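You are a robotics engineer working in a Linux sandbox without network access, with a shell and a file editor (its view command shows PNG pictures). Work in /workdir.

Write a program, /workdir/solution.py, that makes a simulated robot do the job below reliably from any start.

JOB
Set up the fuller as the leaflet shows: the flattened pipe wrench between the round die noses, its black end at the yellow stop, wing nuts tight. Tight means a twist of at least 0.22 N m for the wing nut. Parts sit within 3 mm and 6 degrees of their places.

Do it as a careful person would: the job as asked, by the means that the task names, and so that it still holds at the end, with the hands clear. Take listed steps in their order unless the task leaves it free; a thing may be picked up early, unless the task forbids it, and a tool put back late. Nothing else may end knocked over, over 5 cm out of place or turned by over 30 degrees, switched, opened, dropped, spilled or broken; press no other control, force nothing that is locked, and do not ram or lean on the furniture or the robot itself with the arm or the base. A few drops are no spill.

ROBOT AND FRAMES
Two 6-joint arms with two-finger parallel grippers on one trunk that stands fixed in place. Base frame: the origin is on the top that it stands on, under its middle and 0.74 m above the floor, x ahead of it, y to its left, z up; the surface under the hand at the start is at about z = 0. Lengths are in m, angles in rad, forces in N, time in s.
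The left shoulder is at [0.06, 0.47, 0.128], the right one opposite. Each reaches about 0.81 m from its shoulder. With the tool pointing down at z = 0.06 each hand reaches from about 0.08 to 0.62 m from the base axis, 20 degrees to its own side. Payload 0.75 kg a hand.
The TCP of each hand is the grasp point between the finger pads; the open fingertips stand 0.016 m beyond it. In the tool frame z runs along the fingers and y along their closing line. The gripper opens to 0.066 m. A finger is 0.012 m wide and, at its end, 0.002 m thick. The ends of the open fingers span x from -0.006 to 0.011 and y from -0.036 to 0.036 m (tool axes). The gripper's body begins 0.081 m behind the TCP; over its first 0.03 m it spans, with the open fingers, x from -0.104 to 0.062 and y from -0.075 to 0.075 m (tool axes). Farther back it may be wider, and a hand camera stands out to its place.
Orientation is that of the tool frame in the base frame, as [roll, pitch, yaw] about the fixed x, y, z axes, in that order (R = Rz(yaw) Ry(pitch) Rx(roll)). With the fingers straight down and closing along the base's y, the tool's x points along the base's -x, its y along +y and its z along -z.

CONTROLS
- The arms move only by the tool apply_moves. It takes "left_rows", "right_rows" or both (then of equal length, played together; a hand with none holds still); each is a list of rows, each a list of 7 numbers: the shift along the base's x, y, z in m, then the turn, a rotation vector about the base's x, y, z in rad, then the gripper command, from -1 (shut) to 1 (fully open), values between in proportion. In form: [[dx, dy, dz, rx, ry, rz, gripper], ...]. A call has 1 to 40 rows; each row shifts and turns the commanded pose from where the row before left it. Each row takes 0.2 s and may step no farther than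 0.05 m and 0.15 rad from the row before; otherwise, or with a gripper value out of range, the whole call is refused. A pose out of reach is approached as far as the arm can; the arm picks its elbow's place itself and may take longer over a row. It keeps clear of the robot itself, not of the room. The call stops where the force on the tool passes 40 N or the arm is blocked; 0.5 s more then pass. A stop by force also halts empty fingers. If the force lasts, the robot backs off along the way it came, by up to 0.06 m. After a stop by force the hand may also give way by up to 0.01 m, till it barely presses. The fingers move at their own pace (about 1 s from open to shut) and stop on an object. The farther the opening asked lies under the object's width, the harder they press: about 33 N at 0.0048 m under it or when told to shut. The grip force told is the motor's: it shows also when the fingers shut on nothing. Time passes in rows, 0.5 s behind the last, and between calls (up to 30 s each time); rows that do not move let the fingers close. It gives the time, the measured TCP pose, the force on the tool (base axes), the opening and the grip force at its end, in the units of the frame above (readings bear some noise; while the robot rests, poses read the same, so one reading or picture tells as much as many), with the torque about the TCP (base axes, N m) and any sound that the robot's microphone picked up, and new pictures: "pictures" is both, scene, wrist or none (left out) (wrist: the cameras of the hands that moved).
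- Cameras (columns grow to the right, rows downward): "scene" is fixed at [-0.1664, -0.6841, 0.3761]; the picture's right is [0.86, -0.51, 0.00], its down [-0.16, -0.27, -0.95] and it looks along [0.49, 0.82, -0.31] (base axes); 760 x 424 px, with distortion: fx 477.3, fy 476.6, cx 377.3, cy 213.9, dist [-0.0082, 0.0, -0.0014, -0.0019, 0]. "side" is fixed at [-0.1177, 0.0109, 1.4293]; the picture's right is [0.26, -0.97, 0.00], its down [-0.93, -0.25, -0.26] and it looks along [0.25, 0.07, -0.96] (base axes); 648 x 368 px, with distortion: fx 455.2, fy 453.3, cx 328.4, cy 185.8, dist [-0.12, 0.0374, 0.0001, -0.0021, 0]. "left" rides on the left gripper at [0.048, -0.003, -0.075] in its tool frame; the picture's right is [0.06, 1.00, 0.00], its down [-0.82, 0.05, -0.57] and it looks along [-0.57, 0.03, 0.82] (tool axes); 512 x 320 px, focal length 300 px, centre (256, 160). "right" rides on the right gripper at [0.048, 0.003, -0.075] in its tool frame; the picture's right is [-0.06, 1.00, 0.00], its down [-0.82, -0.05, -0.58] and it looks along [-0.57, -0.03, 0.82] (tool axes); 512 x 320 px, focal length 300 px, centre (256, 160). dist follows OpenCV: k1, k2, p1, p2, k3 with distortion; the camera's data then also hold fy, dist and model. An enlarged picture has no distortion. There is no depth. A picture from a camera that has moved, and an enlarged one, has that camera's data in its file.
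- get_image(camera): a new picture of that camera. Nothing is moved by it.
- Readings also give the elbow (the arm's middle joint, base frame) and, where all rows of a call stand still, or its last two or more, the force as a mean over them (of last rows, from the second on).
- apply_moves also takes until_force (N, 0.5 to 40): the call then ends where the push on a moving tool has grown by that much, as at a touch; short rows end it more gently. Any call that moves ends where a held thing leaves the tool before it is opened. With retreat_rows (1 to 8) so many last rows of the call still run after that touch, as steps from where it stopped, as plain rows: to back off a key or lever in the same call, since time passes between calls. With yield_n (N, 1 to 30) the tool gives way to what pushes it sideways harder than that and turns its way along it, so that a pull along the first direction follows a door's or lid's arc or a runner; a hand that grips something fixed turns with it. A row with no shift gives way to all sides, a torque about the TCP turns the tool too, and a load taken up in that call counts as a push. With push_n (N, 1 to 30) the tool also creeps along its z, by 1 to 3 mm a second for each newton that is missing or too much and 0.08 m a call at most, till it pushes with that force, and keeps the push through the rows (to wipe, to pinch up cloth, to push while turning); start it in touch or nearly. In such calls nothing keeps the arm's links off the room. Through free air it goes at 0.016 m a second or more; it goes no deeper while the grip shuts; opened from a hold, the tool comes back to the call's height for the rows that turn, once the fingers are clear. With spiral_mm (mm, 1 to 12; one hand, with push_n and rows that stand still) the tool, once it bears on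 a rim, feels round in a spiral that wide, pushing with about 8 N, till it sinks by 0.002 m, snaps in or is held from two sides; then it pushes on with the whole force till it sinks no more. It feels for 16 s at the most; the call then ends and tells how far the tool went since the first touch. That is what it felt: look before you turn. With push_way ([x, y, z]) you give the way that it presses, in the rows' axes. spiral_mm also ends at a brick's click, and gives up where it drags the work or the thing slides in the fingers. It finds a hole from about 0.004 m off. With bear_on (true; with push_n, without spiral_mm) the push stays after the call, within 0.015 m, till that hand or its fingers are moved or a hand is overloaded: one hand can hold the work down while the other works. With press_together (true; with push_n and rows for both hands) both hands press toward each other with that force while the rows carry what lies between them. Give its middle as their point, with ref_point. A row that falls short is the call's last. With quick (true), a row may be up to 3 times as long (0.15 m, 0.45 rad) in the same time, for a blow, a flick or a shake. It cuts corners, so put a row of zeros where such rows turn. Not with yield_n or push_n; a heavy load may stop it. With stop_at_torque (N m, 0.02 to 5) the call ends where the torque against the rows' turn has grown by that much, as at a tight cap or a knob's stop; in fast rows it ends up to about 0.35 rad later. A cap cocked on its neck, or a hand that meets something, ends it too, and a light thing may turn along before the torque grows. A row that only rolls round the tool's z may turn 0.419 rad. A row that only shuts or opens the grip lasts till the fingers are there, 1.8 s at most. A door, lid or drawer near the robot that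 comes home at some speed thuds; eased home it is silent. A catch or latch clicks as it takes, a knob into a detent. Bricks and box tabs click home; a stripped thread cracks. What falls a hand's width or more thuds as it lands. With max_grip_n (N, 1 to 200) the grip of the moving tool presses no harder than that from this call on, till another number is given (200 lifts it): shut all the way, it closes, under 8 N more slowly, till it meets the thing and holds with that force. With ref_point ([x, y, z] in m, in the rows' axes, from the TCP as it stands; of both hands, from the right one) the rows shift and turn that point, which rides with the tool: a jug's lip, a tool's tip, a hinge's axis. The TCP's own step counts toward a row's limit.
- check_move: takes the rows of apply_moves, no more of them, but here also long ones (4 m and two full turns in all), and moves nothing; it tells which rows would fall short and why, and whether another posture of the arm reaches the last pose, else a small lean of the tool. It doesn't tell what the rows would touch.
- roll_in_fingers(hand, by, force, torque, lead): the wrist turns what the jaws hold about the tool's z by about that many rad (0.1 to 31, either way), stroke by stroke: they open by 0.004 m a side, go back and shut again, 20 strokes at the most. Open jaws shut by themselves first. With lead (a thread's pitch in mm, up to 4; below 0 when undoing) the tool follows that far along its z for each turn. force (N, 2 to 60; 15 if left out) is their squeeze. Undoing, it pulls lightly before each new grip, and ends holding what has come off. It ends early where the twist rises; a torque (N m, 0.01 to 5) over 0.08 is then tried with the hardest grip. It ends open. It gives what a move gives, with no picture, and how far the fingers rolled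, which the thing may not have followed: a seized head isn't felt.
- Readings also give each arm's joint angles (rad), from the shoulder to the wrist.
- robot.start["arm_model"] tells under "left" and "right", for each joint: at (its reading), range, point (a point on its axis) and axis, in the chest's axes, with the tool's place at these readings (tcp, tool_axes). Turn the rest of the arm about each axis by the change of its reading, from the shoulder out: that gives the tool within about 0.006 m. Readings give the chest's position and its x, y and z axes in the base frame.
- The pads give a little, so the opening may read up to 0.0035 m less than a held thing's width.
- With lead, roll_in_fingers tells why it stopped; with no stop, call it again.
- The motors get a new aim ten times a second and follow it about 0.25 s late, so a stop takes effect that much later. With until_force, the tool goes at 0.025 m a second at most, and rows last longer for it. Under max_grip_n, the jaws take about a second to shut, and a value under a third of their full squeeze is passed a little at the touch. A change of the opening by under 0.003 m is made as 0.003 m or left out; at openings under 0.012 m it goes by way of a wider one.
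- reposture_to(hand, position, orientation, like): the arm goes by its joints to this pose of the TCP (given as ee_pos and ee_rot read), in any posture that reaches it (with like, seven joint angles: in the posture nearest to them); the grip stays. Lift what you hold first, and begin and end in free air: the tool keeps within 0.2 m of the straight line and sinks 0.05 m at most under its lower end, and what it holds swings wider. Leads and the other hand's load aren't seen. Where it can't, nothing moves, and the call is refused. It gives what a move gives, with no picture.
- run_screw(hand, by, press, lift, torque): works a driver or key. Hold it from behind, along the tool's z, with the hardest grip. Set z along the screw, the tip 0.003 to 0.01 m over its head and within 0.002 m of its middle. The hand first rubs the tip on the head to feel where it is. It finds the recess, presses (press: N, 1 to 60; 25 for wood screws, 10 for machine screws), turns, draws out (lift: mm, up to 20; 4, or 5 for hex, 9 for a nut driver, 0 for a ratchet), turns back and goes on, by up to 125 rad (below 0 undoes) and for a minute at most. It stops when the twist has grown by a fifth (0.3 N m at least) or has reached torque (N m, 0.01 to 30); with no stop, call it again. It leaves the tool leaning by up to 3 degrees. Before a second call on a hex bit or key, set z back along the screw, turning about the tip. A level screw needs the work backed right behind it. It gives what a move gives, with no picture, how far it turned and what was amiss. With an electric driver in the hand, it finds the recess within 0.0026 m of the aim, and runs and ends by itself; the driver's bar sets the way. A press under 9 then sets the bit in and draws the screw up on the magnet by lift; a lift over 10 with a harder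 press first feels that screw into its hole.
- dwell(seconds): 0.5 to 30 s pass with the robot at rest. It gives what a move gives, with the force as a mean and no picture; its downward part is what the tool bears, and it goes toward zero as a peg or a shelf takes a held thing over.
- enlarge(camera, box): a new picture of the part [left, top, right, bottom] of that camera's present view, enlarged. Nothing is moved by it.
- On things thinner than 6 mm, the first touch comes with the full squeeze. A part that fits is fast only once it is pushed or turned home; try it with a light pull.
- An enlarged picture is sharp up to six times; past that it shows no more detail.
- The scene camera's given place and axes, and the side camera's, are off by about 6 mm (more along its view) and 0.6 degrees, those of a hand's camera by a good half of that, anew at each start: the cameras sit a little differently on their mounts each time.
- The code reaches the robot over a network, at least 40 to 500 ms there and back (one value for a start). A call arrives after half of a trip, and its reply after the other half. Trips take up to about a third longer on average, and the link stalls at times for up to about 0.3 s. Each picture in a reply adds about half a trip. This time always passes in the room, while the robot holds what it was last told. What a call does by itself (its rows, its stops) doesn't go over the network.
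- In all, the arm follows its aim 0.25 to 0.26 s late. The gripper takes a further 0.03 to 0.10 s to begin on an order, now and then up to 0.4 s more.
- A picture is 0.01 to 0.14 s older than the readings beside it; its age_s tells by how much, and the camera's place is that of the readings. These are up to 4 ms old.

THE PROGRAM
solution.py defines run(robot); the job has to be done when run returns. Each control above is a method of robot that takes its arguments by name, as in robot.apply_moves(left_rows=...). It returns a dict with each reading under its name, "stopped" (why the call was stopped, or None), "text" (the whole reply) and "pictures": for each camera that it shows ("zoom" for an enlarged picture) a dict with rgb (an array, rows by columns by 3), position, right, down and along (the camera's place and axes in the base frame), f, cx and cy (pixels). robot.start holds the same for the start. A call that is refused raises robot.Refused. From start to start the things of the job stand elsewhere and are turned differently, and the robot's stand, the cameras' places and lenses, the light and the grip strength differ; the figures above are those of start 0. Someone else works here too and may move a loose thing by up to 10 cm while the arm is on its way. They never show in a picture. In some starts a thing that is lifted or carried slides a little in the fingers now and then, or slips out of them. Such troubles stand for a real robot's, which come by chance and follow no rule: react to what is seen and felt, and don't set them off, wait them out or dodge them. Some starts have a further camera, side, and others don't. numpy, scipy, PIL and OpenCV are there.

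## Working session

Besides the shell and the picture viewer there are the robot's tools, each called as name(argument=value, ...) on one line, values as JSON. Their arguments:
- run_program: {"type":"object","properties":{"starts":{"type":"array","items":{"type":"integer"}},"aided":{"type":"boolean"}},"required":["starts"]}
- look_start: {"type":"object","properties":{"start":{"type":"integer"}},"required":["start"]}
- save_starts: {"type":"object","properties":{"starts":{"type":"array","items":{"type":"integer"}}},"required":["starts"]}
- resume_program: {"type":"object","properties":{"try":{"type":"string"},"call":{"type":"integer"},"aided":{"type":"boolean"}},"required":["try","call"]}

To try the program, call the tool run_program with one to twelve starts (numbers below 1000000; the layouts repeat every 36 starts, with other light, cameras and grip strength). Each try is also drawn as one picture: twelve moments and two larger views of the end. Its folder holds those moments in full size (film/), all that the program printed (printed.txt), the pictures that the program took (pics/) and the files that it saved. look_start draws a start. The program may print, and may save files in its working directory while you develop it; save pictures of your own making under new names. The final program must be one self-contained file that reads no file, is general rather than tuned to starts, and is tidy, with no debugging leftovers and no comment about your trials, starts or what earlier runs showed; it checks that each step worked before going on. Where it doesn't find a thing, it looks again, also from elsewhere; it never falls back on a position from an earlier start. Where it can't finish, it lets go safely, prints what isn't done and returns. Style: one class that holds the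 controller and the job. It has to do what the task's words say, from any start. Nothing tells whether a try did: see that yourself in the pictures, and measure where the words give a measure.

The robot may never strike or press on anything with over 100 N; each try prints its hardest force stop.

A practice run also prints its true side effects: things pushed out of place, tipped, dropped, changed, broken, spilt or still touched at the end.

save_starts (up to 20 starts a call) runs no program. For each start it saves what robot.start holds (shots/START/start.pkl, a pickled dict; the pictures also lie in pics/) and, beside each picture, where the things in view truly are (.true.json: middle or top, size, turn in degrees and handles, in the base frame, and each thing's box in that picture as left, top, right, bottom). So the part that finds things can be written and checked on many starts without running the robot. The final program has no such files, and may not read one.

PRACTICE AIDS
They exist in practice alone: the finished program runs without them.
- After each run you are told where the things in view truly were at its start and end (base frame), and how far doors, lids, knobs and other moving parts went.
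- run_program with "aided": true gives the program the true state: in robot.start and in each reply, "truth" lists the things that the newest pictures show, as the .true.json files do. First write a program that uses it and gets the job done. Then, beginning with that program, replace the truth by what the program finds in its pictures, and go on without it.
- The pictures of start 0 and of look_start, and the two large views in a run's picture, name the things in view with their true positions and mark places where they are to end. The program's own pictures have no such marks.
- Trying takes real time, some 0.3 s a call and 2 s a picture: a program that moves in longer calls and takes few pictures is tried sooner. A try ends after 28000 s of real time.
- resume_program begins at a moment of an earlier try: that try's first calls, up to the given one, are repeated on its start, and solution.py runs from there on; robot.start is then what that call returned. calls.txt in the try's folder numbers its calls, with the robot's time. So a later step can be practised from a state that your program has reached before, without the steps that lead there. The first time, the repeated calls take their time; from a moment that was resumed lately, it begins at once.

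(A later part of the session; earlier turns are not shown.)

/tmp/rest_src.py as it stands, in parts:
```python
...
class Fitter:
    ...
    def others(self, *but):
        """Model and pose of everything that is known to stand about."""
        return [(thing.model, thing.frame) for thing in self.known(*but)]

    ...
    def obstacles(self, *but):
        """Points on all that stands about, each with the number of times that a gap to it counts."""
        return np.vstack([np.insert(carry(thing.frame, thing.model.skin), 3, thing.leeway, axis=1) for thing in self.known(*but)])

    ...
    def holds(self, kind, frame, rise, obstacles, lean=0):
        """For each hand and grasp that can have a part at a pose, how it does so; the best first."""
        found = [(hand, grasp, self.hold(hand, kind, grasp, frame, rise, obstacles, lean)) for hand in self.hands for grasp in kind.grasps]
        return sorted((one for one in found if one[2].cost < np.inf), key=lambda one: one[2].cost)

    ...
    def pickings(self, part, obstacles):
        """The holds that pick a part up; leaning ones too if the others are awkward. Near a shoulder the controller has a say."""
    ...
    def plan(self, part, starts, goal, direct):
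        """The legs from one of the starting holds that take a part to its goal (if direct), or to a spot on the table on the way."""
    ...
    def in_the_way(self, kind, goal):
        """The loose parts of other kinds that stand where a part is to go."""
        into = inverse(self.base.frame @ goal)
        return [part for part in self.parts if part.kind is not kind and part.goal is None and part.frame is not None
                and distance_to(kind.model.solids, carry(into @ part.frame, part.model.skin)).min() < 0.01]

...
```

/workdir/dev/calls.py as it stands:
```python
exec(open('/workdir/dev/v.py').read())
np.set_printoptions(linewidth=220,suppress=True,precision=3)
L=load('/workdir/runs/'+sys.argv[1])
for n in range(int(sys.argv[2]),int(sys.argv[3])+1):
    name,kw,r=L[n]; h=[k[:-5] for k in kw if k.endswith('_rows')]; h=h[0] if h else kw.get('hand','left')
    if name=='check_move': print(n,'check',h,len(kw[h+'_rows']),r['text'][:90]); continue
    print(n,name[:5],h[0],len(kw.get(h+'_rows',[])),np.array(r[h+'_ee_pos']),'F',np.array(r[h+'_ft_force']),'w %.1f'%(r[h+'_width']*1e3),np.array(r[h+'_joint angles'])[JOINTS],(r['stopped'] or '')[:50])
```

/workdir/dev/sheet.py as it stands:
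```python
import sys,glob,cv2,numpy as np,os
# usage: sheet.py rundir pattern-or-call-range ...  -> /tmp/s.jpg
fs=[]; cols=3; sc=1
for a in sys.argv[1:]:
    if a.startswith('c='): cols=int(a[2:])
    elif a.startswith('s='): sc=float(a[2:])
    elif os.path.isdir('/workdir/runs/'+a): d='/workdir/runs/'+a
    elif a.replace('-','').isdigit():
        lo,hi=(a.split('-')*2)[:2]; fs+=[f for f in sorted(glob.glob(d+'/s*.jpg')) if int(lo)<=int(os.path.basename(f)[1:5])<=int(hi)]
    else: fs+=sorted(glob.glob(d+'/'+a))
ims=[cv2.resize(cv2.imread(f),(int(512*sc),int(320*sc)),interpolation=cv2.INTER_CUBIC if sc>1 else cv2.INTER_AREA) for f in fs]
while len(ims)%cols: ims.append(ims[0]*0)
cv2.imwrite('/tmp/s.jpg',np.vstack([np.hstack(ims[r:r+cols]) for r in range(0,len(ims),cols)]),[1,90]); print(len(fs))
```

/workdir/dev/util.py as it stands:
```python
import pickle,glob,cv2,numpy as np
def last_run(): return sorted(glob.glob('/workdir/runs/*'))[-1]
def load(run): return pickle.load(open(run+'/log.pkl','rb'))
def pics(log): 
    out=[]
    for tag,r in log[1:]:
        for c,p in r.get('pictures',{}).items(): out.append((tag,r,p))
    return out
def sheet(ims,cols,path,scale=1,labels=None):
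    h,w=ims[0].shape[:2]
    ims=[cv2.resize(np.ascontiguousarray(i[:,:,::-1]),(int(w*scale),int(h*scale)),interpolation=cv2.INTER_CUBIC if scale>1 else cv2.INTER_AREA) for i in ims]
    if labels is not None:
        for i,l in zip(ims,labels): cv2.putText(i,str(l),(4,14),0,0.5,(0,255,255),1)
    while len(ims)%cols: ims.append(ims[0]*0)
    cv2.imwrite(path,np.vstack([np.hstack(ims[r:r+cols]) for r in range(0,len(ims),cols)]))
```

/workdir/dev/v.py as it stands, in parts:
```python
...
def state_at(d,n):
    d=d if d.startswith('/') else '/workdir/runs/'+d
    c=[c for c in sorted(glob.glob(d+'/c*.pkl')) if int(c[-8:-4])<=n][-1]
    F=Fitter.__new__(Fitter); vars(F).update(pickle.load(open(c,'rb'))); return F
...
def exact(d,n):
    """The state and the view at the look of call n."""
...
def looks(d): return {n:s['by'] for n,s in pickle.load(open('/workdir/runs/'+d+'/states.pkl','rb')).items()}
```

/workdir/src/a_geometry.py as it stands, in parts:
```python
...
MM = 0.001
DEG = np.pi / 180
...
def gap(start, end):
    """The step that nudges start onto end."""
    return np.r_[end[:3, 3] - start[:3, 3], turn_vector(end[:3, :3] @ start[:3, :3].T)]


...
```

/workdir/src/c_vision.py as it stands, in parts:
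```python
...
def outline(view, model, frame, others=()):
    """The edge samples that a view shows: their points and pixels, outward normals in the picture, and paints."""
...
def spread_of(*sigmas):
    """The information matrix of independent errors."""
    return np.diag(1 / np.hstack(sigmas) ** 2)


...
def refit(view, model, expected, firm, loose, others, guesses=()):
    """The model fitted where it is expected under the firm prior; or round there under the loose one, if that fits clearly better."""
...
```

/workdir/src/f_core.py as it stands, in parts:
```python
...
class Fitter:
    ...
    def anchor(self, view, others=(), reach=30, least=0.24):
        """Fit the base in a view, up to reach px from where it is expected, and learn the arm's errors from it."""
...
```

run_program(starts=[73,74,75,80,83,84,85,90,97,99,102,104])

```text
start 73: the program ran to its end; ended at 976 s after 635 calls; force stops 0; side effects: none; picture: runs/025_start73/film.png
truly, at the start (base frame, m): short round-nosed die middle [0.25, -0.3, 0.021], turned -90.0 degrees; stock rest middle [0.31, 0.4, 0.023], turned -91.0 degrees; flattened pipe wrench middle [0.118, 0.29, 0.008], turned -95.0 degrees; die guide middle [0.175, 0.132, 0.013], turned -175.0 degrees; long round-nosed die middle [0.32, -0.38, 0.036], turned -90.0 degrees; spacer sleeve middle [0.253, -0.181, 0.027], turned 165.0 degrees; spacer sleeve middle [0.231, -0.505, 0.027], turned -21.0 degrees; wing nut middle [0.138, -0.198, 0.012], turned -124.0 degrees; wing nut middle [0.083, -0.289, 0.012], turned -104.0 degrees; long flat die middle [0.32, -0.3, 0.036], turned -90.0 degrees; short flat die middle [0.25, -0.38, 0.021], turned -90.0 degrees; work gloves middle [0.611, 0.467, 0.013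], turned -90.0 degrees; leaflet middle [0.486, -0.085, 0.133], turned -88.0 degrees
truly, at the end (base frame, m): short round-nosed die middle [0.28, -0.02, 0.029], turned -89.0 degrees; stock rest middle [0.18, -0.02, 0.035], turned -90.0 degrees; flattened pipe wrench middle [0.217, -0.028, 0.054], turned -90.0 degrees; die guide middle [0.28, -0.02, 0.079], turned -90.0 degrees; long round-nosed die middle [0.28, -0.02, 0.085], turned -90.0 degrees; spacer sleeve middle [0.28, -0.096, 0.039], turned 164.0 degrees; spacer sleeve middle [0.279, 0.055, 0.039], turned -159.0 degrees; wing nut middle [0.28, -0.095, 0.09], turned 148.0 degrees; wing nut middle [0.28, 0.055, 0.09], turned 143.0 degrees; short flat die middle [0.25, -0.38, 0.021], turned -90.0 degrees; long flat die middle [0.32, -0.3, 0.036], turned -90.0 degrees; work gloves middle [0.611, 0.467, 0.013], turned -90.0 degrees; chain middle [0.61, -0.545, 0.025], turned -90.0 degrees

start 74: the program ran to its end; ended at 290 s after 142 calls; force stops 0; side effects: none; picture: runs/025_start74/film.png
truly, at the start (base frame, m): short round-nosed die middle [0.3, -0.35, 0.021], turned -90.0 degrees; stock rest middle [0.193, -0.18, 0.023], turned 11.0 degrees; flattened pipe wrench middle [0.353, 0.311, 0.008], turned -87.0 degrees; die guide middle [0.213, 0.191, 0.013], turned -177.0 degrees; long round-nosed die middle [0.37, -0.43, 0.036], turned -90.0 degrees; spacer sleeve middle [0.126, -0.333, 0.027], turned 56.0 degrees; spacer sleeve middle [0.217, -0.116, 0.027], turned -89.0 degrees; wing nut middle [0.266, -0.262, 0.012], turned -56.0 degrees; wing nut middle [0.195, -0.459, 0.012], turned -108.0 degrees; long flat die middle [0.37, -0.35, 0.036], turned -90.0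 degrees; short flat die middle [0.3, -0.43, 0.021], turned -90.0 degrees; work gloves middle [0.661, 0.417, 0.013], turned -90.0 degrees
truly, at the end (base frame, m): short round-nosed die middle [0.33, -0.07, 0.029], turned -90.0 degrees; stock rest middle [0.23, -0.07, 0.035], turned -90.0 degrees; flattened pipe wrench middle [0.202, 0.06, 0.008], turned 119.0 degrees; die guide middle [0.213, 0.191, 0.013], turned -177.0 degrees; long round-nosed die middle [0.37, -0.43, 0.036], turned -90.0 degrees; spacer sleeve middle [0.126, -0.333, 0.027], turned 56.0 degrees; spacer sleeve middle [0.202, -0.199, 0.027], turned -86.0 degrees; wing nut middle [0.266, -0.262, 0.012], turned -56.0 degrees; wing nut middle [0.195, -0.459, 0.012], turned -108.0 degrees; short flat die middle [0.3, -0.43, 0.021], turned -90.0 degrees; long flat die middle [0.37, -0.35, 0.036], turned -90.0 degrees
Not done: wrench, sleeve, guide, wing nut, long die (wrench: no hand can take it).

start 75: the program ran to its end; ended at 382 s after 217 calls; force stops 0; side effects: none; picture: runs/025_start75/film.png
truly, at the start (base frame, m): short round-nosed die middle [0.25, -0.3, 0.021], turned -90.0 degrees; stock rest middle [0.163, 0.035, 0.023], turned -9.0 degrees; flattened pipe wrench middle [0.081, 0.245, 0.008], turned 21.0 degrees; die guide middle [0.269, 0.189, 0.013], turned -23.0 degrees; long round-nosed die middle [0.32, -0.38, 0.036], turned -90.0 degrees; spacer sleeve middle [-0.06, -0.34, 0.027], turned -139.0 degrees; spacer sleeve middle [0.186, -0.08, 0.027], turned 62.0 degrees; wing nut middle [0.098, -0.276, 0.012], turned -54.0 degrees; wing nut middle [0.193, -0.265, 0.012], turned -95.0 degrees; long flat die middle [0.32, -0.3, 0.036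], turned -90.0 degrees; short flat die middle [0.25, -0.38, 0.021], turned -90.0 degrees; work gloves middle [0.611, 0.467, 0.013], turned -90.0 degrees; chain middle [0.61, -0.545, 0.025], turned -90.0 degrees; leaflet middle [0.492, -0.07, 0.133], turned -90.0 degrees
truly, at the end (base frame, m): short round-nosed die middle [0.28, -0.02, 0.029], turned -90.0 degrees; stock rest middle [0.18, -0.02, 0.035], turned -90.0 degrees; flattened pipe wrench middle [0.217, -0.031, 0.054], turned -90.0 degrees; die guide middle [0.269, 0.189, 0.013], turned -23.0 degrees; long round-nosed die middle [0.32, -0.38, 0.036], turned -90.0 degrees; spacer sleeve middle [-0.06, -0.34, 0.027], turned -139.0 degrees; spacer sleeve middle [0.28, -0.095, 0.039], turned 65.0 degrees; wing nut middle [0.098, -0.276, 0.012], turned -54.0 degrees; wing nut middle [0.193, -0.265, 0.012], turned -95.0 degrees; short flat die middle [0.25, -0.38, 0.021], turned -90.0 degrees; long flat die middle [0.32, -0.3, 0.036], turned -90.0 degrees; work gloves middle [0.611, 0.467, 0.013], turned -90.0 degrees; chain middle [0.61, -0.545, 0.025], turned -90.0 degrees
Not done: sleeve, guide, wing nut, long die (sleeve: no hand can take it).

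start 80: the program ran to its end; ended at 276 s after 340 calls; force stops 1, the hardest at 40 N; side effects: none; picture: runs/025_start80/film.png
truly, at the start (base frame, m): short round-nosed die middle [0.3, -0.2, 0.021], turned -90.0 degrees; stock rest middle [0.167, 0.177, 0.023], turned -89.0 degrees; flattened pipe wrench middle [0.215, 0.487, 0.008], turned -22.0 degrees; die guide middle [0.416, 0.265, 0.013], turned -84.0 degrees; long round-nosed die middle [0.37, -0.28, 0.036], turned -90.0 degrees; spacer sleeve middle [0.112, -0.021, 0.027], turned 91.0 degrees; spacer sleeve middle [0.255, 0.191, 0.027], turned -177.0 degrees; wing nut middle [0.101, -0.126, 0.012], turned -165.0 degrees; wing nut middle [0.228, -0.238, 0.012], turned -66.0 degrees; long flat die middle [0.37, -0.2, 0.036], turned -90.0 degrees; short flat die middle [0.3, -0.28, 0.021], turned -90.0 degrees; leaflet middle [0.676, 0.16, 0.133], turned -93.0 degrees
truly, at the end (base frame, m): short round-nosed die middle [0.33, 0.08, 0.029], turned -90.0 degrees; stock rest middle [0.23, 0.079, 0.035], turned -90.0 degrees; flattened pipe wrench middle [0.21, 0.491, 0.008], turned -19.0 degrees; die guide middle [0.416, 0.265, 0.013], turned -84.0 degrees; long round-nosed die middle [0.37, -0.28, 0.036], turned -90.0 degrees; spacer sleeve middle [0.112, -0.021, 0.027], turned 91.0 degrees; spacer sleeve middle [0.255, 0.191, 0.027], turned -177.0 degrees; wing nut middle [0.101, -0.126, 0.012], turned -165.0 degrees; wing nut middle [0.228, -0.238, 0.012], turned -66.0 degrees; short flat die middle [0.3, -0.28, 0.021], turned -90.0 degrees; long flat die middle [0.37, -0.2, 0.036], turned -90.0 degrees
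Not done: wrench, sleeve, guide, wing nut, long die (wrench: no hand can take it).

start 83: the program ran to its end; ended at 909 s after 667 calls; force stops 0; side effects: none; picture: runs/025_start83/film.png
truly, at the start (base frame, m): short round-nosed die middle [0.3, -0.25, 0.021], turned -90.0 degrees; stock rest middle [0.327, 0.227, 0.023], turned -63.0 degrees; flattened pipe wrench middle [0.216, 0.398, 0.008], turned -34.0 degrees; die guide middle [0.179, 0.196, 0.013], turned 5.0 degrees; long round-nosed die middle [0.37, -0.33, 0.036], turned -90.0 degrees; spacer sleeve middle [0.139, -0.303, 0.027], turned 74.0 degrees; spacer sleeve middle [0.199, -0.085, 0.027], turned -48.0 degrees; wing nut middle [0.13, -0.124, 0.012], turned 26.0 degrees; wing nut middle [0.154, -0.246, 0.012], turned -57.0 degrees; long flat die middle [0.37, -0.25, 0.036], turned -90.0 degrees; short flat die middle [0.3, -0.33, 0.021], turned -90.0 degrees; leaflet middle [0.602, 0.007, 0.133], turned -75.0 degrees
truly, at the end (base frame, m): short round-nosed die middle [0.33, 0.03, 0.029], turned -90.0 degrees; stock rest middle [0.23, 0.03, 0.035], turned -90.0 degrees; flattened pipe wrench middle [0.266, 0.02, 0.054], turned -91.0 degrees; die guide middle [0.33, 0.029, 0.079], turned 90.0 degrees; long round-nosed die middle [0.33, 0.029, 0.085], turned 90.0 degrees; spacer sleeve middle [0.329, -0.045, 0.039], turned 75.0 degrees; spacer sleeve middle [0.33, 0.105, 0.039], turned -65.0 degrees; wing nut middle [0.33, 0.105, 0.09], turned 149.0 degrees; wing nut middle [0.33, -0.045, 0.09], turned 151.0 degrees; short flat die middle [0.3, -0.33, 0.021], turned -90.0 degrees; long flat die middle [0.37, -0.25, 0.036], turned -90.0 degrees

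start 84: the program ran to its end; ended at 1232 s after 663 calls; force stops 0; side effects: none; picture: runs/025_start84/film.png
truly, at the start (base frame, m): short round-nosed die middle [0.3, -0.35, 0.021], turned -90.0 degrees; stock rest middle [0.438, 0.165, 0.023], turned -100.0 degrees; flattened pipe wrench middle [0.094, 0.158, 0.008], turned 119.0 degrees; die guide middle [0.453, -0.055, 0.013], turned 87.0 degrees; long round-nosed die middle [0.37, -0.43, 0.036], turned -90.0 degrees; spacer sleeve middle [0.064, -0.121, 0.027], turned -28.0 degrees; spacer sleeve middle [0.257, -0.206, 0.027], turned -75.0 degrees; wing nut middle [0.082, -0.261, 0.012], turned -99.0 degrees; wing nut middle [0.168, -0.361, 0.012], turned -52.0 degrees; short flat die middle [0.3, -0.43, 0.021], turned -90.0 degrees; long flat die middle [0.37, -0.35, 0.036], turned -90.0 degrees; work gloves middle [0.661, 0.417, 0.013], turned -90.0 degrees; chain middle [0.66, -0.595, 0.025], turned -90.0 degrees
truly, at the end (base frame, m): short round-nosed die middle [0.33, -0.07, 0.029], turned -90.0 degrees; stock rest middle [0.23, -0.07, 0.035], turned -89.0 degrees; flattened pipe wrench middle [0.267, -0.079, 0.054], turned -88.0 degrees; die guide middle [0.33, -0.071, 0.079], turned 90.0 degrees; long round-nosed die middle [0.37, -0.43, 0.036], turned -90.0 degrees; spacer sleeve middle [0.33, 0.004, 0.039], turned -104.0 degrees; spacer sleeve middle [0.331, -0.145, 0.039], turned -74.0 degrees; wing nut middle [0.33, -0.145, 0.09], turned 146.0 degrees; wing nut middle [0.236, 0.031, 0.009], turned -30.0 degrees; short flat die middle [0.3, -0.43, 0.021], turned -90.0 degrees; long flat die middle [0.37, -0.35, 0.036], turned -90.0 degrees
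Not done: wing nut, long die (wing nut: it is not where it was).

start 85: the program ran to its end; ended at 856 s after 641 calls; force stops 0; side effects: none; picture: runs/025_start85/film.png
truly, at the start (base frame, m): short round-nosed die middle [0.3, -0.3, 0.021], turned -90.0 degrees; stock rest middle [0.253, -0.099, 0.023], turned -70.0 degrees; flattened pipe wrench middle [0.265, 0.318, 0.008], turned -108.0 degrees; die guide middle [0.138, 0.051, 0.013], turned -79.0 degrees; long round-nosed die middle [0.37, -0.38, 0.036], turned -90.0 degrees; spacer sleeve middle [0.137, -0.352, 0.027], turned 7.0 degrees; spacer sleeve middle [0.39, -0.209, 0.027], turned -133.0 degrees; wing nut middle [0.098, -0.24, 0.012], turned -97.0 degrees; wing nut middle [0.227, -0.372, 0.012], turned -74.0 degrees; short flat die middle [0.3, -0.38, 0.021], turned -90.0 degrees; long flat die middle [0.37, -0.3, 0.036], turned -90.0 degrees; chain middle [0.66, -0.545, 0.025], turned -90.0 degrees
truly, at the end (base frame, m): short round-nosed die middle [0.33, -0.02, 0.029], turned -90.0 degrees; stock rest middle [0.23, -0.02, 0.035], turned -90.0 degrees; flattened pipe wrench middle [0.261, -0.03, 0.054], turned -90.0 degrees; die guide middle [0.329, -0.02, 0.079], turned 90.0 degrees; long round-nosed die middle [0.33, -0.019, 0.085], turned -90.0 degrees; spacer sleeve middle [0.33, 0.055, 0.039], turned 147.0 degrees; spacer sleeve middle [0.33, -0.096, 0.039], turned -166.0 degrees; wing nut middle [0.33, 0.055, 0.09], turned 147.0 degrees; wing nut middle [0.33, -0.095, 0.09], turned 156.0 degrees; short flat die middle [0.3, -0.38, 0.021], turned -90.0 degrees; long flat die middle [0.37, -0.3, 0.036], turned -90.0 degrees

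start 90: the program ran to its end; ended at 1501 s after 786 calls; force stops 2, the hardest at 44 N; side effects: none; picture: runs/025_start90/film.png
truly, at the start (base frame, m): short round-nosed die middle [0.25, -0.3, 0.021], turned -90.0 degrees; stock rest middle [0.008, 0.119, 0.023], turned 9.0 degrees; flattened pipe wrench middle [0.153, 0.316, 0.008], turned -93.0 degrees; die guide middle [0.214, 0.113, 0.013], turned -120.0 degrees; long round-nosed die middle [0.32, -0.38, 0.036], turned -90.0 degrees; spacer sleeve middle [0.323, 0.162, 0.027], turned -126.0 degrees; spacer sleeve middle [-0.008, -0.321, 0.027], turned 16.0 degrees; wing nut middle [0.117, -0.25, 0.012], turned -36.0 degrees; wing nut middle [0.144, -0.316, 0.012], turned -115.0 degrees; long flat die middle [0.32, -0.3, 0.036], turned -90.0 degrees; short flat die middle [0.25, -0.38, 0.021], turned -90.0 degrees; work gloves middle [0.611, 0.467, 0.013], turned -90.0 degrees
truly, at the end (base frame, m): short round-nosed die middle [0.28, -0.02, 0.029], turned -90.0 degrees; stock rest middle [0.18, -0.02, 0.035], turned -90.0 degrees; flattened pipe wrench middle [0.217, -0.031, 0.054], turned -90.0 degrees; die guide middle [0.214, 0.113, 0.013], turned -120.0 degrees; long round-nosed die middle [0.32, -0.38, 0.036], turned -90.0 degrees; spacer sleeve middle [0.28, 0.055, 0.039], turned -140.0 degrees; spacer sleeve middle [-0.008, -0.321, 0.027], turned 16.0 degrees; wing nut middle [0.117, -0.25, 0.012], turned -36.0 degrees; wing nut middle [0.144, -0.316, 0.012], turned -115.0 degrees; long flat die middle [0.32, -0.3, 0.036], turned -90.0 degrees; short flat die middle [0.25, -0.38, 0.021], turned -90.0 degrees; chain middle [0.61, -0.545, 0.025], turned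 -90.0 degrees; work gloves middle [0.611, 0.467, 0.013], turned -90.0 degrees
DEV LIMIT

start 97: the program ran to its end; ended at 882 s after 575 calls; force stops 0; side effects: none; picture: runs/025_start97/film.png
truly, at the start (base frame, m): short round-nosed die middle [0.3, -0.25, 0.021], turned -90.0 degrees; stock rest middle [0.232, 0.118, 0.023], turned 178.0 degrees; flattened pipe wrench middle [0.15, 0.256, 0.008], turned 29.0 degrees; die guide middle [0.362, 0.427, 0.013], turned -128.0 degrees; long round-nosed die middle [0.37, -0.33, 0.036], turned -90.0 degrees; spacer sleeve middle [0.19, 0.0, 0.027], turned 20.0 degrees; spacer sleeve middle [0.245, -0.119, 0.027], turned -8.0 degrees; wing nut middle [0.09, -0.198, 0.012], turned -107.0 degrees; wing nut middle [0.139, -0.308, 0.012], turned 47.0 degrees; short flat die middle [0.3, -0.33, 0.021], turned -90.0 degrees; long flat die middle [0.37, -0.25, 0.036], turned -90.0 degrees
truly, at the end (base frame, m): short round-nosed die middle [0.33, 0.03, 0.029], turned -90.0 degrees; stock rest middle [0.23, 0.03, 0.035], turned -90.0 degrees; flattened pipe wrench middle [0.267, 0.02, 0.054], turned -89.0 degrees; die guide middle [0.33, 0.03, 0.079], turned -90.0 degrees; long round-nosed die middle [0.33, 0.029, 0.085], turned 90.0 degrees; spacer sleeve middle [0.33, 0.105, 0.039], turned -11.0 degrees; spacer sleeve middle [0.33, -0.046, 0.039], turned -15.0 degrees; wing nut middle [0.33, 0.105, 0.09], turned 145.0 degrees; wing nut middle [0.33, -0.045, 0.09], turned -33.0 degrees; short flat die middle [0.3, -0.33, 0.021], turned -90.0 degrees; long flat die middle [0.37, -0.25, 0.036], turned -90.0 degrees

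start 99: the program ran to its end; ended at 940 s after 562 calls; force stops 0; side effects: none; picture: runs/025_start99/film.png
truly, at the start (base frame, m): short round-nosed die middle [0.25, -0.3, 0.021], turned -90.0 degrees; stock rest middle [0.199, 0.155, 0.023], turned 167.0 degrees; flattened pipe wrench middle [0.105, 0.328, 0.008], turned 101.0 degrees; die guide middle [0.325, 0.152, 0.013], turned 129.0 degrees; long round-nosed die middle [0.32, -0.38, 0.036], turned -90.0 degrees; spacer sleeve middle [0.127, -0.219, 0.027], turned 89.0 degrees; spacer sleeve middle [0.181, 0.037, 0.027], turned -65.0 degrees; wing nut middle [0.067, -0.239, 0.012], turned -53.0 degrees; wing nut middle [0.083, -0.336, 0.012], turned -95.0 degrees; long flat die middle [0.32, -0.3, 0.036], turned -90.0 degrees; short flat die middle [0.25, -0.38, 0.021], turned -90.0 degrees; work gloves middle [0.611, 0.467, 0.013], turned -90.0 degrees
truly, at the end (base frame, m): short round-nosed die middle [0.28, -0.02, 0.029], turned -90.0 degrees; stock rest middle [0.18, -0.02, 0.035], turned -90.0 degrees; flattened pipe wrench middle [0.217, -0.029, 0.054], turned -90.0 degrees; die guide middle [0.28, -0.021, 0.079], turned 90.0 degrees; long round-nosed die middle [0.28, -0.021, 0.085], turned -90.0 degrees; spacer sleeve middle [0.28, -0.096, 0.039], turned 118.0 degrees; spacer sleeve middle [0.281, 0.055, 0.039], turned -49.0 degrees; wing nut middle [0.28, -0.095, 0.09], turned 133.0 degrees; wing nut middle [0.28, 0.055, 0.09], turned -32.0 degrees; short flat die middle [0.25, -0.38, 0.021], turned -90.0 degrees; long flat die middle [0.32, -0.3, 0.036], turned -90.0 degrees; work gloves middle [0.611, 0.467, 0.013], turned -90.0 degrees; chain middle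 [0.61, -0.545, 0.025], turned -90.0 degrees

start 102: the program ran to its end; ended at 1393 s after 594 calls; force stops 0; side effects: none; picture: runs/025_start102/film.png
truly, at the start (base frame, m): short round-nosed die middle [0.25, -0.2, 0.021], turned -90.0 degrees; stock rest middle [0.238, -0.085, 0.023], turned -131.0 degrees; flattened pipe wrench middle [0.41, 0.347, 0.008], turned -11.0 degrees; die guide middle [-0.037, 0.259, 0.013], turned -10.0 degrees; long round-nosed die middle [0.32, -0.28, 0.036], turned -90.0 degrees; spacer sleeve middle [0.431, 0.108, 0.027], turned 71.0 degrees; spacer sleeve middle [0.407, 0.162, 0.027], turned 151.0 degrees; wing nut middle [0.155, -0.217, 0.012], turned 3.0 degrees; wing nut middle [0.054, -0.156, 0.012], turned -108.0 degrees; long flat die middle [0.32, -0.2, 0.036], turned -90.0 degrees; short flat die middle [0.25, -0.28, 0.021], turned -90.0 degrees; leaflet middle [0.577, 0.111, 0.133], turned -88.0 degrees
truly, at the end (base frame, m): short round-nosed die middle [0.28, 0.079, 0.029], turned -90.0 degrees; stock rest middle [0.18, 0.08, 0.035], turned 90.0 degrees; flattened pipe wrench middle [0.216, 0.069, 0.054], turned -90.0 degrees; die guide middle [0.281, 0.079, 0.079], turned 90.0 degrees; long round-nosed die middle [0.32, -0.28, 0.036], turned -90.0 degrees; spacer sleeve middle [0.28, 0.155, 0.039], turned -151.0 degrees; spacer sleeve middle [0.28, 0.005, 0.039], turned -179.0 degrees; wing nut middle [0.28, 0.005, 0.09], turned -34.0 degrees; wing nut middle [0.305, 0.24, 0.01], turned 129.0 degrees; short flat die middle [0.25, -0.28, 0.021], turned -90.0 degrees; long flat die middle [0.32, -0.2, 0.036], turned -90.0 degrees; chain middle [0.61, -0.445, 0.025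], turned -90.0 degrees; work gloves middle [0.611, 0.567, 0.013], turned -90.0 degrees
Not done: wing nut, long die (wing nut: it is not where it was).

start 104: the program ran to its end; ended at 1083 s after 533 calls; force stops 0; side effects: none; picture: runs/025_start104/film.png
truly, at the start (base frame, m): short round-nosed die middle [0.3, -0.25, 0.021], turned -90.0 degrees; stock rest middle [0.426, 0.041, 0.023], turned 49.0 degrees; flattened pipe wrench middle [0.327, 0.43, 0.008], turned -89.0 degrees; die guide middle [0.351, 0.234, 0.013], turned 44.0 degrees; long round-nosed die middle [0.37, -0.33, 0.036], turned -90.0 degrees; spacer sleeve middle [0.49, -0.002, 0.027], turned -10.0 degrees; spacer sleeve middle [0.213, -0.116, 0.027], turned -72.0 degrees; wing nut middle [0.241, -0.239, 0.012], turned -101.0 degrees; wing nut middle [0.13, -0.348, 0.012], turned -58.0 degrees; short flat die middle [0.3, -0.33, 0.021], turned -90.0 degrees; long flat die middle [0.37, -0.25, 0.036], turned -90.0 degrees; leaflet middle [0.667, -0.098, 0.133], turned -91.0 degrees
truly, at the end (base frame, m): short round-nosed die middle [0.33, 0.03, 0.029], turned -90.0 degrees; stock rest middle [0.23, 0.03, 0.035], turned 90.0 degrees; flattened pipe wrench middle [0.267, 0.019, 0.054], turned -90.0 degrees; die guide middle [0.331, 0.03, 0.079], turned 90.0 degrees; long round-nosed die middle [0.33, 0.03, 0.085], turned 90.0 degrees; spacer sleeve middle [0.33, 0.105, 0.039], turned -25.0 degrees; spacer sleeve middle [0.33, -0.045, 0.039], turned -88.0 degrees; wing nut middle [0.33, -0.045, 0.09], turned -18.0 degrees; wing nut middle [0.33, 0.105, 0.09], turned 146.0 degrees; short flat die middle [0.3, -0.33, 0.021], turned -90.0 degrees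; long flat die middle [0.37, -0.25, 0.036], turned -90.0 degrees
```

```bash
cd /workdir && cat dev/tr.sh; dev/tr.sh 025_start74 "CHECKPOINT wrench" "zzz" 170 | head -70
```

```text
#!/bin/bash
# tr.sh RUN [from-pattern] [exclude] [width] : compact trace
sed -n "/${2:-.}/,\$p" /workdir/runs/$1/trace.txt | grep -v "${3:-base True\|CHECKP\|base False 0.00}" | sed 's/\[ */[/g; s/  */ /g; s/\. / /g; s/\.\]/]/g' | cut -c1-${4:-170}
91 171s CHECKPOINT wrench
93 171s LEG sleeve right 4.17 False 22.00 0.00
96 188s sight sleeve p0.87 0.67 [-0.6 3.7 -0 7.9 -1.7 -1.7]
98 191s sight sleeve p0.87 0.67 [-0.1 0 0 3.2 0.5 -2.1]
101 195s sight sleeve p0.89 0.64 [0 0 0.2 -1.7 -2.5 -30.7]
103 198s grip sleeve [0.1 1 1 -4.1 1.8 -4.4] 21.30 22.00
105 201s held sleeve 0.65 0.66 0.65 [-0.3 -0.2 -0.6 3.9 4.2 0.1]
105 201s base True 0.42 [-0 -0.1 0 -1.3 0.5 0.9]
108 206s held sleeve 0.61 0.62 0.61 [0 -0.2 -0.1 4.2 -0.1 -0 ]
108 206s base True 0.50 [-0.3 -0.4 -0.2 -1.4 0.8 -0.7]
110 209s lower [0.9 0.4 -0.4 1.5 -1.6 -2.6] [-0.7 -0.8 12 ]
113 214s CHECKPOINT wrench
117 221s LEG wrench left 7.62 False 24.00 0.00
120 227s sight wrench p0.98 0.69 [5.1 4.4 0.7 1.9 -20.4 -3.1]
122 231s sight wrench p0.98 0.72 [0.6 0.4 -1.1 1.2 -9.5 -1.4]
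125 235s sight wrench p0.97 0.67 [0.3 0 -0.4 -0.5 5.4 -0.8]
126 237s grip wrench [0.1 0.4 0.5 1.1 -0.4 -0.5] 23.90 24.00
128 240s held wrench 0.75 0.75 0.75 [-0.2 0.2 0.2 -0.5 2.7 -3.3]
128 240s base False 0.00 [0 0 0 0 0 0]
131 249s held wrench 0.73 0.73 0.73 [0 -0 0 -0.7 0.7 0.5]
131 249s base True 0.39 [1.3 0.5 -0 0.1 0.1 -0.1]
133 252s lower [1.1 -0.1 -2.9 -0.1 0.4 -3 ] [2.2 0 3.1]
136 256s CHECKPOINT wrench
136 256s SETBACK no hand can take it
137 260s CHECKPOINT wrench
137 260s SETBACK no hand can take it
138 263s CHECKPOINT wrench
138 263s SETBACK no hand can take it
138 263s CHECKPOINT wrench
138 263s SETBACK no hand can take it
138 263s CHECKPOINT wrench
138 263s SETBACK no hand can take it
138 263s CHECKPOINT wrench
138 263s SETBACK no hand can take it
138 263s CHECKPOINT wrench
138 263s SETBACK no hand can take it
138 263s CHECKPOINT wrench
138 263s SETBACK no hand can take it
138 263s CHECKPOINT wrench
138 263s SETBACK no hand can take it
138 263s CHECKPOINT wrench
138 263s SETBACK no hand can take it
138 263s CHECKPOINT wrench
138 263s SETBACK no hand can take it
138 263s CHECKPOINT wrench
138 263s SETBACK no hand can take it
142 290s END cpu 59.15
```

```bash
cd /workdir && dev/tr.sh 025_start85 "LEG wrench" "zzz" 150 | head -50
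```

```text
94 142s LEG wrench left 1.25 True 24.00 10.00
97 147s sight wrench p0.89 0.71 [1.3 -0.1 0.2 -4 -10.7 2.4]
99 149s sight wrench p0.97 0.70 [-0.1 -0.1 -0.7 -2.8 -8.4 1.8]
102 152s sight wrench p0.96 0.68 [0.2 -0.1 -0.9 -0.3 2 -2.3]
103 154s grip wrench [-0.1 1.1 0.1 -4.7 4.1 -0.1] 23.90 24.00
105 156s held wrench 0.81 0.81 0.81 [-0.2 0.1 0 0.2 2.1 -2.2]
105 156s base False 0.00 [0 0 0 0 0 0]
105 156s tight route 0.85
108 164s held wrench 0.59 0.75 SLID 0.75 [-1.4 -0.1 0.5 -0.8 -49.8 -0.4]
108 164s base True 0.55 [0.9 0.5 1.1 -0.4 1.9 0.8]
108 164s hover [1 0.4 32.8 9.4 -55.1 -2.3]
110 166s held wrench 0.69 0.69 0.69 [0 0 -0.1 -0.8 -1.7 0.1]
110 166s base True 0.59 [0.1 0.2 0.2 0.1 2 0.6]
110 166s hover [-2.3 -0.1 23.3 0.5 -4 0.3]
114 170s held wrench 0.65 0.66 0.65 [-0 0 0 -0.4 -0.5 0.1]
114 170s base True 0.50 [-0 -0.1 0.2 -0.8 0.4 0.2]
114 170s hover [-4 -1.3 11.5 -0.9 45.3 -2.2]
118 175s seated [-0.7 -2.4 0.9 -5.1 3.5 -4.4]
122 179s base True 0.51 [0.5 0.1 -0 -0.3 0.7 0.5]
122 179s SITS wrench 0.51 0.55 off 2.1 0.51 [0.1 -2 -0 0.4 -0.5 0.8]
122 179s CHECKPOINT wrench
122 179s CHECKPOINT sleeve
131 179s refused right hand would fall short: row 11, 12 (row 11: the arm would meet the robot's body; short by 0.01 m and 0.0 rad; no clear posture r
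132 179s refused right hand would fall short: row 11, 12 (row 11: the arm would meet the robot's body; short by 0.007 m and 0.0 rad; no clear posture 
135 179s refused right hand would fall short: row 11, 12 (row 11: the arm would meet the robot's body; short by 0.025 m and 0.0 rad; no clear posture 
138 179s refused right hand would fall short: row 12, 13 (row 12: the arm would meet the robot's body; short by 0.01 m and 0.0 rad; no clear posture r
140 179s refused right hand would fall short: row 12, 13 (row 12: the arm would meet the robot's body; short by 0.02 m and 0.0 rad; no clear posture r
141 179s refused right hand would fall short: row 11, 12 (row 11: the arm would meet the robot's body; short by 0.045 m and 0.0 rad; no clear posture 
145 198s LEG sleeve right 0.02 True 22.00 0.00
148 206s sight sleeve p0.91 0.59 [-1.3 0.9 -0 7.7 1.8 9.1]
150 208s sight sleeve p0.90 0.68 [0.1 -0.2 0.5 3.8 -0.6 19.6]
154 212s sight sleeve p0.85 0.61 [0.3 -0.2 -0.2 -1.3 1.8 18.9]
156 215s grip sleeve [0 0.6 1.4 -0.7 2 0.2] 20.90 22.00
158 217s held sleeve 0.63 0.64 0.63 [0.2 0 -0.1 0.3 2.9 -0 ]
158 217s base True 0.56 [-0.6 0.1 -0.2 -1.2 1.9 0.5]
161 221s held sleeve 0.79 0.80 0.79 [0.4 -0.2 0.6 2.9 -0.8 -0.2]
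161 221s base True 0.57 [0.1 0 -0.2 -0.1 -0.5 1.1]
161 221s hover [0.3 -0.4 101.9 -1.1 -8.9 0.3]
164 224s held sleeve 0.78 0.79 0.78 [-0 -0 0.2 0.3 1.1 -0.2]
164 224s base True 0.59 [-0.1 -0 -0.1 -0.2 0.1 0.2]
164 224s hover [0 -0.8 88.4 -2.5 1.7 0.3]
166 226s lower [0.4 1.8 75 -0.6 0.8 0.1] [0.5 1.5 2.5]
167 227s lower [0.9 1.3 60.4 -4.1 2.6 -0 ] [-0.2 1.1 2.5]
168 229s lower [0.8 0.7 47 -5.8 3.6 -0.2] [-1.2 -0.3 1.9]
169 230s lower [0.7 0.5 33.1 -4 2.6 -1.4] [-0.5 0.4 3 ]
170 232s lower [0.8 0.3 19.1 -2.3 1.5 0.5] [0.1 0.4 3.1]
171 233s lower [0.3 -0 5.1 -5.3 4.3 0.4] [-0.8 -0.5 4 ]
172 234s lower [0.5 0 -0.2 -3.1 2 0.3] [-0.1 1.1 13.4]
172 234s seated [0.5 0 -0.2 -3.1 2 0.3]
176 240s base True 0.53 [-0.1 0.1 0.1 1.6 0 0.9]
```

```bash
cd /workdir && cat > /tmp/d74.py <<'E'
exec(open('/workdir/dev/v.py').read())
np.set_printoptions(linewidth=200, suppress=True, precision=3)
F=state_at('025_start74',136); F.trace=F.snap=lambda *a:None; F.allowed=lambda *a:True
for p in F.parts: print(p.name,None if p.frame is None else (p.frame[:3,3], np.degrees(np.arctan2(p.frame[1,0],p.frame[0,0])).round()),p.goal is not None)
p=F.parts[2]; kind=p.kind
print([q.name for q in F.in_the_way(kind,kind.goals[0])])
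ob=F.obstacles(p); S=F.pickings(p,ob); print(len(S),[(h.name,round(s.cost,1)) for h,g,s in S[:8]])
E_=F.holds(kind,F.base.frame@kind.goals[0],kind.entry+.012,ob); print(len(E_),[(h.name,round(s.cost,1)) for h,g,s in E_[:8]])
print(len(F.plan(p,S,kind.goals[0],True)))
E
python3 /tmp/d74.py; python3 dev/sheet.py 025_start85 122-400 c=4 s=0.8 >/dev/null; ls runs/025_start85/s0[1-3]* | sed 's/.*\///' | grep -i "sits\|held" | tr '\n' ' '
```

```text
short die (array([ 0.332, -0.07 ,  0.012]), np.float64(1.0)) True
stock rest (array([ 0.233, -0.071,  0.012]), np.float64(1.0)) True
wrench (array([ 0.206,  0.05 , -0.003]), np.float64(30.0)) False
sleeve (array([ 0.206, -0.2  , -0.   ]), np.float64(60.0)) False
sleeve (array([ 0.135, -0.339, -0.   ]), np.float64(1.0)) False
guide (array([ 0.21 ,  0.185, -0.001]), np.float64(94.0)) False
wing nut (array([ 0.207, -0.463, -0.   ]), np.float64(73.0)) False
wing nut (array([ 0.273, -0.266, -0.   ]), np.float64(125.0)) False
long die (array([ 0.379, -0.431,  0.003]), np.float64(1.0)) False
[]
0 []
11 [('right', np.float64(0.5)), ('right', np.float64(1.0)), ('right', np.float64(1.1)), ('right', np.float64(1.5)), ('right', np.float64(1.6)), ('right', np.float64(1.7)), ('right', np.float64(1.8)), ('right', np.float64(2.1))]
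0
s0105_held_wrench_0.81_0.81.jpg s0108_held_wrench_0.59_0.75_SLID.jpg s0110_held_wrench_0.69_0.69.jpg s0114_held_wrench_0.65_0.66.jpg s0122_SITS_wrench_0.51_0.55_off_2.1.jpg s0158_held_sleeve_0.63_0.64.jpg s0161_held_sleeve_0.79_0.80.jpg s0164_held_sleeve_0.78_0.79.jpg s0176_SITS_sleeve_0.67_0.67_off_0.4.jpg s0209_held_sleeve_0.37_0.56_SLID.jpg s0212_held_sleeve_0.33_0.41_SLID.jpg s0217_held_sleeve_0.44_0.47.jpg s0231_SITS_sleeve_0.52_0.54_off_0.3.jpg s0249_held_guide_0.54_0.54.jpg s0252_held_guide_0.54_0.54.jpg s0255_held_guide_0.54_0.54.jpg s0266_SITS_guide_0.56_0.56_off_0.8.jpg s0342_held_wing_nut_0.58_0.58.jpg s0345_held_wing_nut_0.25_0.28.jpg s0348_held_wing_nut_0.24_0.26.jpg s0354_SITS_wing_nut_0.33_0.56_SLID_off_1.1.jpg 
```

View /workdir/runs/025_start85/film.png

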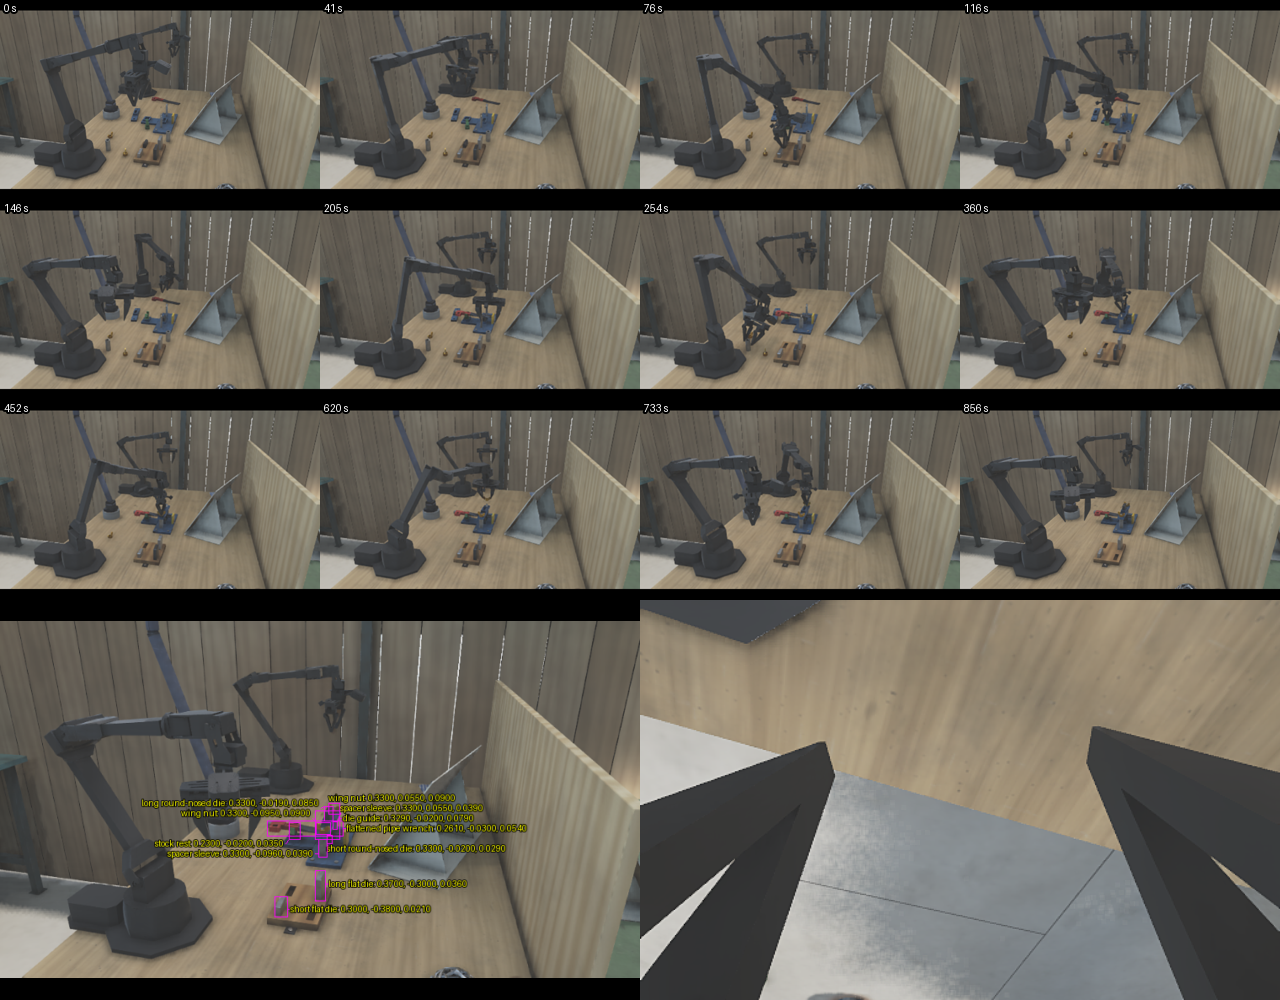

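```bash
cd /workdir && cat > dev/t_wr.py <<'E'
exec(open('/workdir/dev/v.py').read())
np.set_printoptions(linewidth=200, suppress=True, precision=1)
d=sys.argv[1]; lo,hi=int(sys.argv[2]),int(sys.argv[3])
for n,by in looks(d).items():
    if not lo<=n<=hi: continue
    F,v=exact(d,n); w=F.parts[2]
    if w.seat is None: continue
    F.anchor(v,F.others(F.base)); ot=F.others(w)
    if outline(v,w.model,w.frame,ot).weights.sum()<25: continue
    f=refit(v,w.model,w.frame,spread_of([2*MM]*2,.5*MM,[.5*DEG]*2,2*DEG),spread_of([5*MM]*2,1*MM,[1*DEG]*2,3*DEG),ot)
    print(n,by,f.note,'%.0f'%f.count,gap(w.frame,f.frame)*1e3)
E
python3 dev/t_wr.py 025_start85 100 700 | awk 'NR<26 || NR%6==0'
```

```text
122 insert 0.51 0.54 131 [ 0.1 -2.  -0.   0.4 -0.5  0.8]
148 pick 0.55 0.55 100 [-0.6  0.5  0.1  2.8 -0.4 -3.2]
161 measure 0.34 0.38 166 [ 0.4 -1.7 -0.1  0.5 -0.6 11.5]
164 measure 0.35 0.39 137 [ 0.6 -1.6 -0.1 -0.2  0.4 -1.4]
176 insert 0.53 0.52 102 [ 0.6 -1.1 -0.1  0.7 -0.6  1.9]
212 measure 0.47 0.67 SLID 27 [ 0.7 -1.9  0.1 -0.8 -1.5 -5.8]
217 measure 0.39 0.54 SLID 31 [ 0.7 -1.8  0.1 -0.6 -1.2 -6.1]
231 insert 0.11 0.40 SLID 89 [-0.2 -2.6 -0.1  0.5  3.6 -2.8]
238 pick 0.38 0.41 97 [ 0.5 -1.1  0.   0.2  0.  -8.9]
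252 measure 0.28 0.43 SLID 241 [-5.3 -1.2  0.2 -7.1  6.4 -1.4]
255 measure 0.28 0.45 SLID 244 [-5.2 -0.6  0.2 -6.6  5.6 -2.3]
266 insert 0.31 0.48 SLID 225 [-5.5 -0.9  0.2 -3.4  4.8 -4.5]
345 measure 0.37 0.57 SLID 30 [-4.   0.1 -0.1 -0.6  3.4  3.8]
357 watch_nut 0.50 0.53 179 [-3.5 -0.6  0.2 -1.5  5.3  1.5]
364 watch_nut 0.23 0.48 SLID 156 [ -4.4  -0.3   0.1 -11.4   0.4   0.4]
370 watch_nut 0.44 0.49 130 [-2.8 -0.3  0.3 -2.2  5.   4.9]
376 watch_nut 0.45 0.49 139 [-2.9 -0.3  0.3 -1.9  6.4  4.9]
381 watch_nut 0.21 0.49 SLID 135 [ -4.5  -0.4   0.2 -11.1  -0.3   3.1]
387 watch_nut 0.45 0.52 130 [-2.6 -0.3  0.3 -1.1  6.8  4.5]
392 watch_nut 0.44 0.49 122 [-2.8 -0.3  0.3 -1.2  6.7  5.1]
397 watch_nut 0.21 0.51 SLID 108 [-4.8 -0.5  0.3 -5.   0.2 -0. ]
403 watch_nut 0.22 0.52 SLID 83 [-4.3 -1.   0.2 -0.7  3.6 -4.8]
408 watch_nut 0.25 0.55 SLID 85 [-4.1 -1.1  0.2 -3.1  3.5 -6.8]
413 watch_nut 0.28 0.53 SLID 82 [-4.2 -1.   0.3 -0.5  6.9 -5.5]
418 watch_nut 0.24 0.54 SLID 78 [-4.4 -0.3  0.2 -1.1  3.2  3.1]
470 look_from 0.36 0.61 SLID 66 [ -5.2  -0.8  -0.2   2.9  -4.8 -10.2]
```

```bash
cd /workdir && dev/tr.sh 025_start85 "^231 " "base True" 150 | head -24; python3 dev/calls.py 025_start85 236 256; python3 dev/sheet.py 025_start85 238-256 c=3 s=0.9
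```

```text
231 298s SITS sleeve 0.52 0.54 off 0.3 0.52 [0 0 -0.3 0.8 5 0 ]
231 298s CHECKPOINT sleeve
231 298s CHECKPOINT guide
235 305s LEG guide left 0.51 True 55.60 10.00
238 311s sight guide p0.91 0.62 [-0 1.7 0.8 -2.1 -2.7 3.3]
240 313s sight guide p0.88 0.56 [0 0.3 -0 -0.6 -1.9 -1.8]
242 315s sight guide p0.78 0.43 [0.2 -0.2 0.2 0.4 1.3 1 ]
247 320s grip guide [-0.9 -0.8 -1.4 5.6 -1.9 1.4] 55.90 55.60
249 323s held guide 0.54 0.54 0.54 [0.2 0.1 0.3 -4 0.3 -0.9]
249 323s tight route 1.31
252 333s held guide 0.54 0.54 0.54 [0 0.1 0.1 -3.1 -0.5 -0.5]
252 333s hover [0 -1.4 38.7 43.6 17.3 -0.9]
255 336s held guide 0.54 0.54 0.54 [-0 0 0 -0 0.7 0.1]
255 336s hover [-0.6 0.3 35.3 1.4 -1.5 2.1]
260 341s lower [1.3 -0.8 30.9 -9.1 -6.3 5.6] [-0.4 -2.2 -3.3]
261 360s spiral [1.7 -0.5 -1.8 -38.2 -26.9 -9.9]
262 362s lower [0.9 0.1 -1.4 -13.9 -0.6 -3.6] [-2.8 4.7 -0.8]
262 362s seated [0.9 0.1 -1.4 -13.9 -0.6 -3.6]
266 366s SITS guide 0.56 0.56 off 0.8 0.56 [0.3 0.3 0.5 2.5 -3.3 -0.9]
266 366s CHECKPOINT guide
266 366s CHECKPOINT wing nut
331 380s LEG wing nut right 0.37 True 20.40 0.00
334 383s sight wing nut p0.86 0.56 [-1.2 1.4 0.6 -1 -2.8 -8.8]
336 385s sight wing nut p0.91 0.55 [0.1 -0.2 0.4 -3.4 -0.8 -2.7]
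236 check left 10 every row is in reach
237 apply l 20 [0.158 0.058 0.103] F [-2.4  7.2 -0.5] w 65.9 [1.264 0.307 1.588 0.164 1.299 1.489] 
238 apply l 1 [0.158 0.058 0.103] F [-1.3  7.5 -0.2] w 65.9 [1.264 0.307 1.588 0.164 1.299 1.489] 
239 apply l 4 [0.152 0.059 0.061] F [ 0.8 -1.1  2.1] w 65.9 [1.272 0.354 1.667 0.175 1.176 1.478] 
240 apply l 1 [0.152 0.059 0.061] F [ 0.1 -1.2  3. ] w 65.9 [1.274 0.356 1.667 0.175 1.176 1.478] 
241 apply l 3 [0.148 0.059 0.029] F [ 0.5 -0.1  2.8] w 65.9 [1.285 0.407 1.702 0.18  1.1   1.471] 
242 apply l 1 [0.147 0.059 0.029] F [0.1 2.9 3.5] w 65.9 [1.285 0.408 1.702 0.183 1.1   1.468] 
243 apply l 1 [0.147 0.059 0.029] F [ 0.5 -7.4  2.2] w 65.7 [1.285 0.408 1.705 0.185 1.094 1.466] 
244 apply l 1 [0.148 0.06  0.028] F [ 0.4 -6.2 -0.8] w 65.9 [1.281 0.407 1.707 0.187 1.096 1.473] 
245 apply l 1 [0.149 0.061 0.029] F [ 1.1 -4.9 -3.1] w 65.9 [1.281 0.405 1.707 0.18  1.098 1.475] 
246 apply l 1 [0.15  0.059 0.032] F [ 1.7 -5.9 -2.7] w 65.9 [1.281 0.398 1.707 0.18  1.093 1.47 ] 
247 apply l 1 [0.15  0.059 0.032] F [ 1.3 -0.1  0. ] w 55.9 [1.281 0.398 1.707 0.18  1.094 1.47 ] 
248 apply l 4 [0.149 0.064 0.052] F [  0.8  -0.4 -11.6] w 55.9 [1.283 0.365 1.686 0.166 1.166 1.487] 
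249 apply l 1 [0.149 0.063 0.052] F [  0.6  -1.5 -10.2] w 55.9 [1.283 0.365 1.686 0.166 1.166 1.491] 
250 check left 10 every row is in reach
251 apply l 37 [ 0.328 -0.017  0.136] F [  8.4 -16.2  -3.5] w 55.9 [ 1.129  0.826  0.597 -0.175  1.731 -1.937] 
252 apply l 1 [ 0.328 -0.017  0.136] F [ 5.2 -9.7 -6.6] w 55.9 [ 1.129  0.826  0.595 -0.175  1.733 -1.937] 
253 apply l 1 [ 0.327 -0.015  0.135] F [  8.9 -20.2  -2.2] w 55.9 [ 1.129  0.742  0.756 -0.173  1.607 -1.915] 
254 apply l 1 [ 0.326 -0.014  0.132] F [  9.1 -20.6  -3. ] w 55.9 [ 1.129  0.737  0.771 -0.171  1.602 -1.915] 
255 apply l 1 [ 0.326 -0.013  0.132] F [  8.3 -19.7  -2.8] w 55.9 [ 1.129  0.737  0.773 -0.171  1.602 -1.915] 
256 apply l 1 [ 0.327 -0.012  0.126] F [  8.8 -18.   -2.6] w 55.9 [ 1.124  0.733  0.799 -0.164  1.58  -1.915] 
9
```

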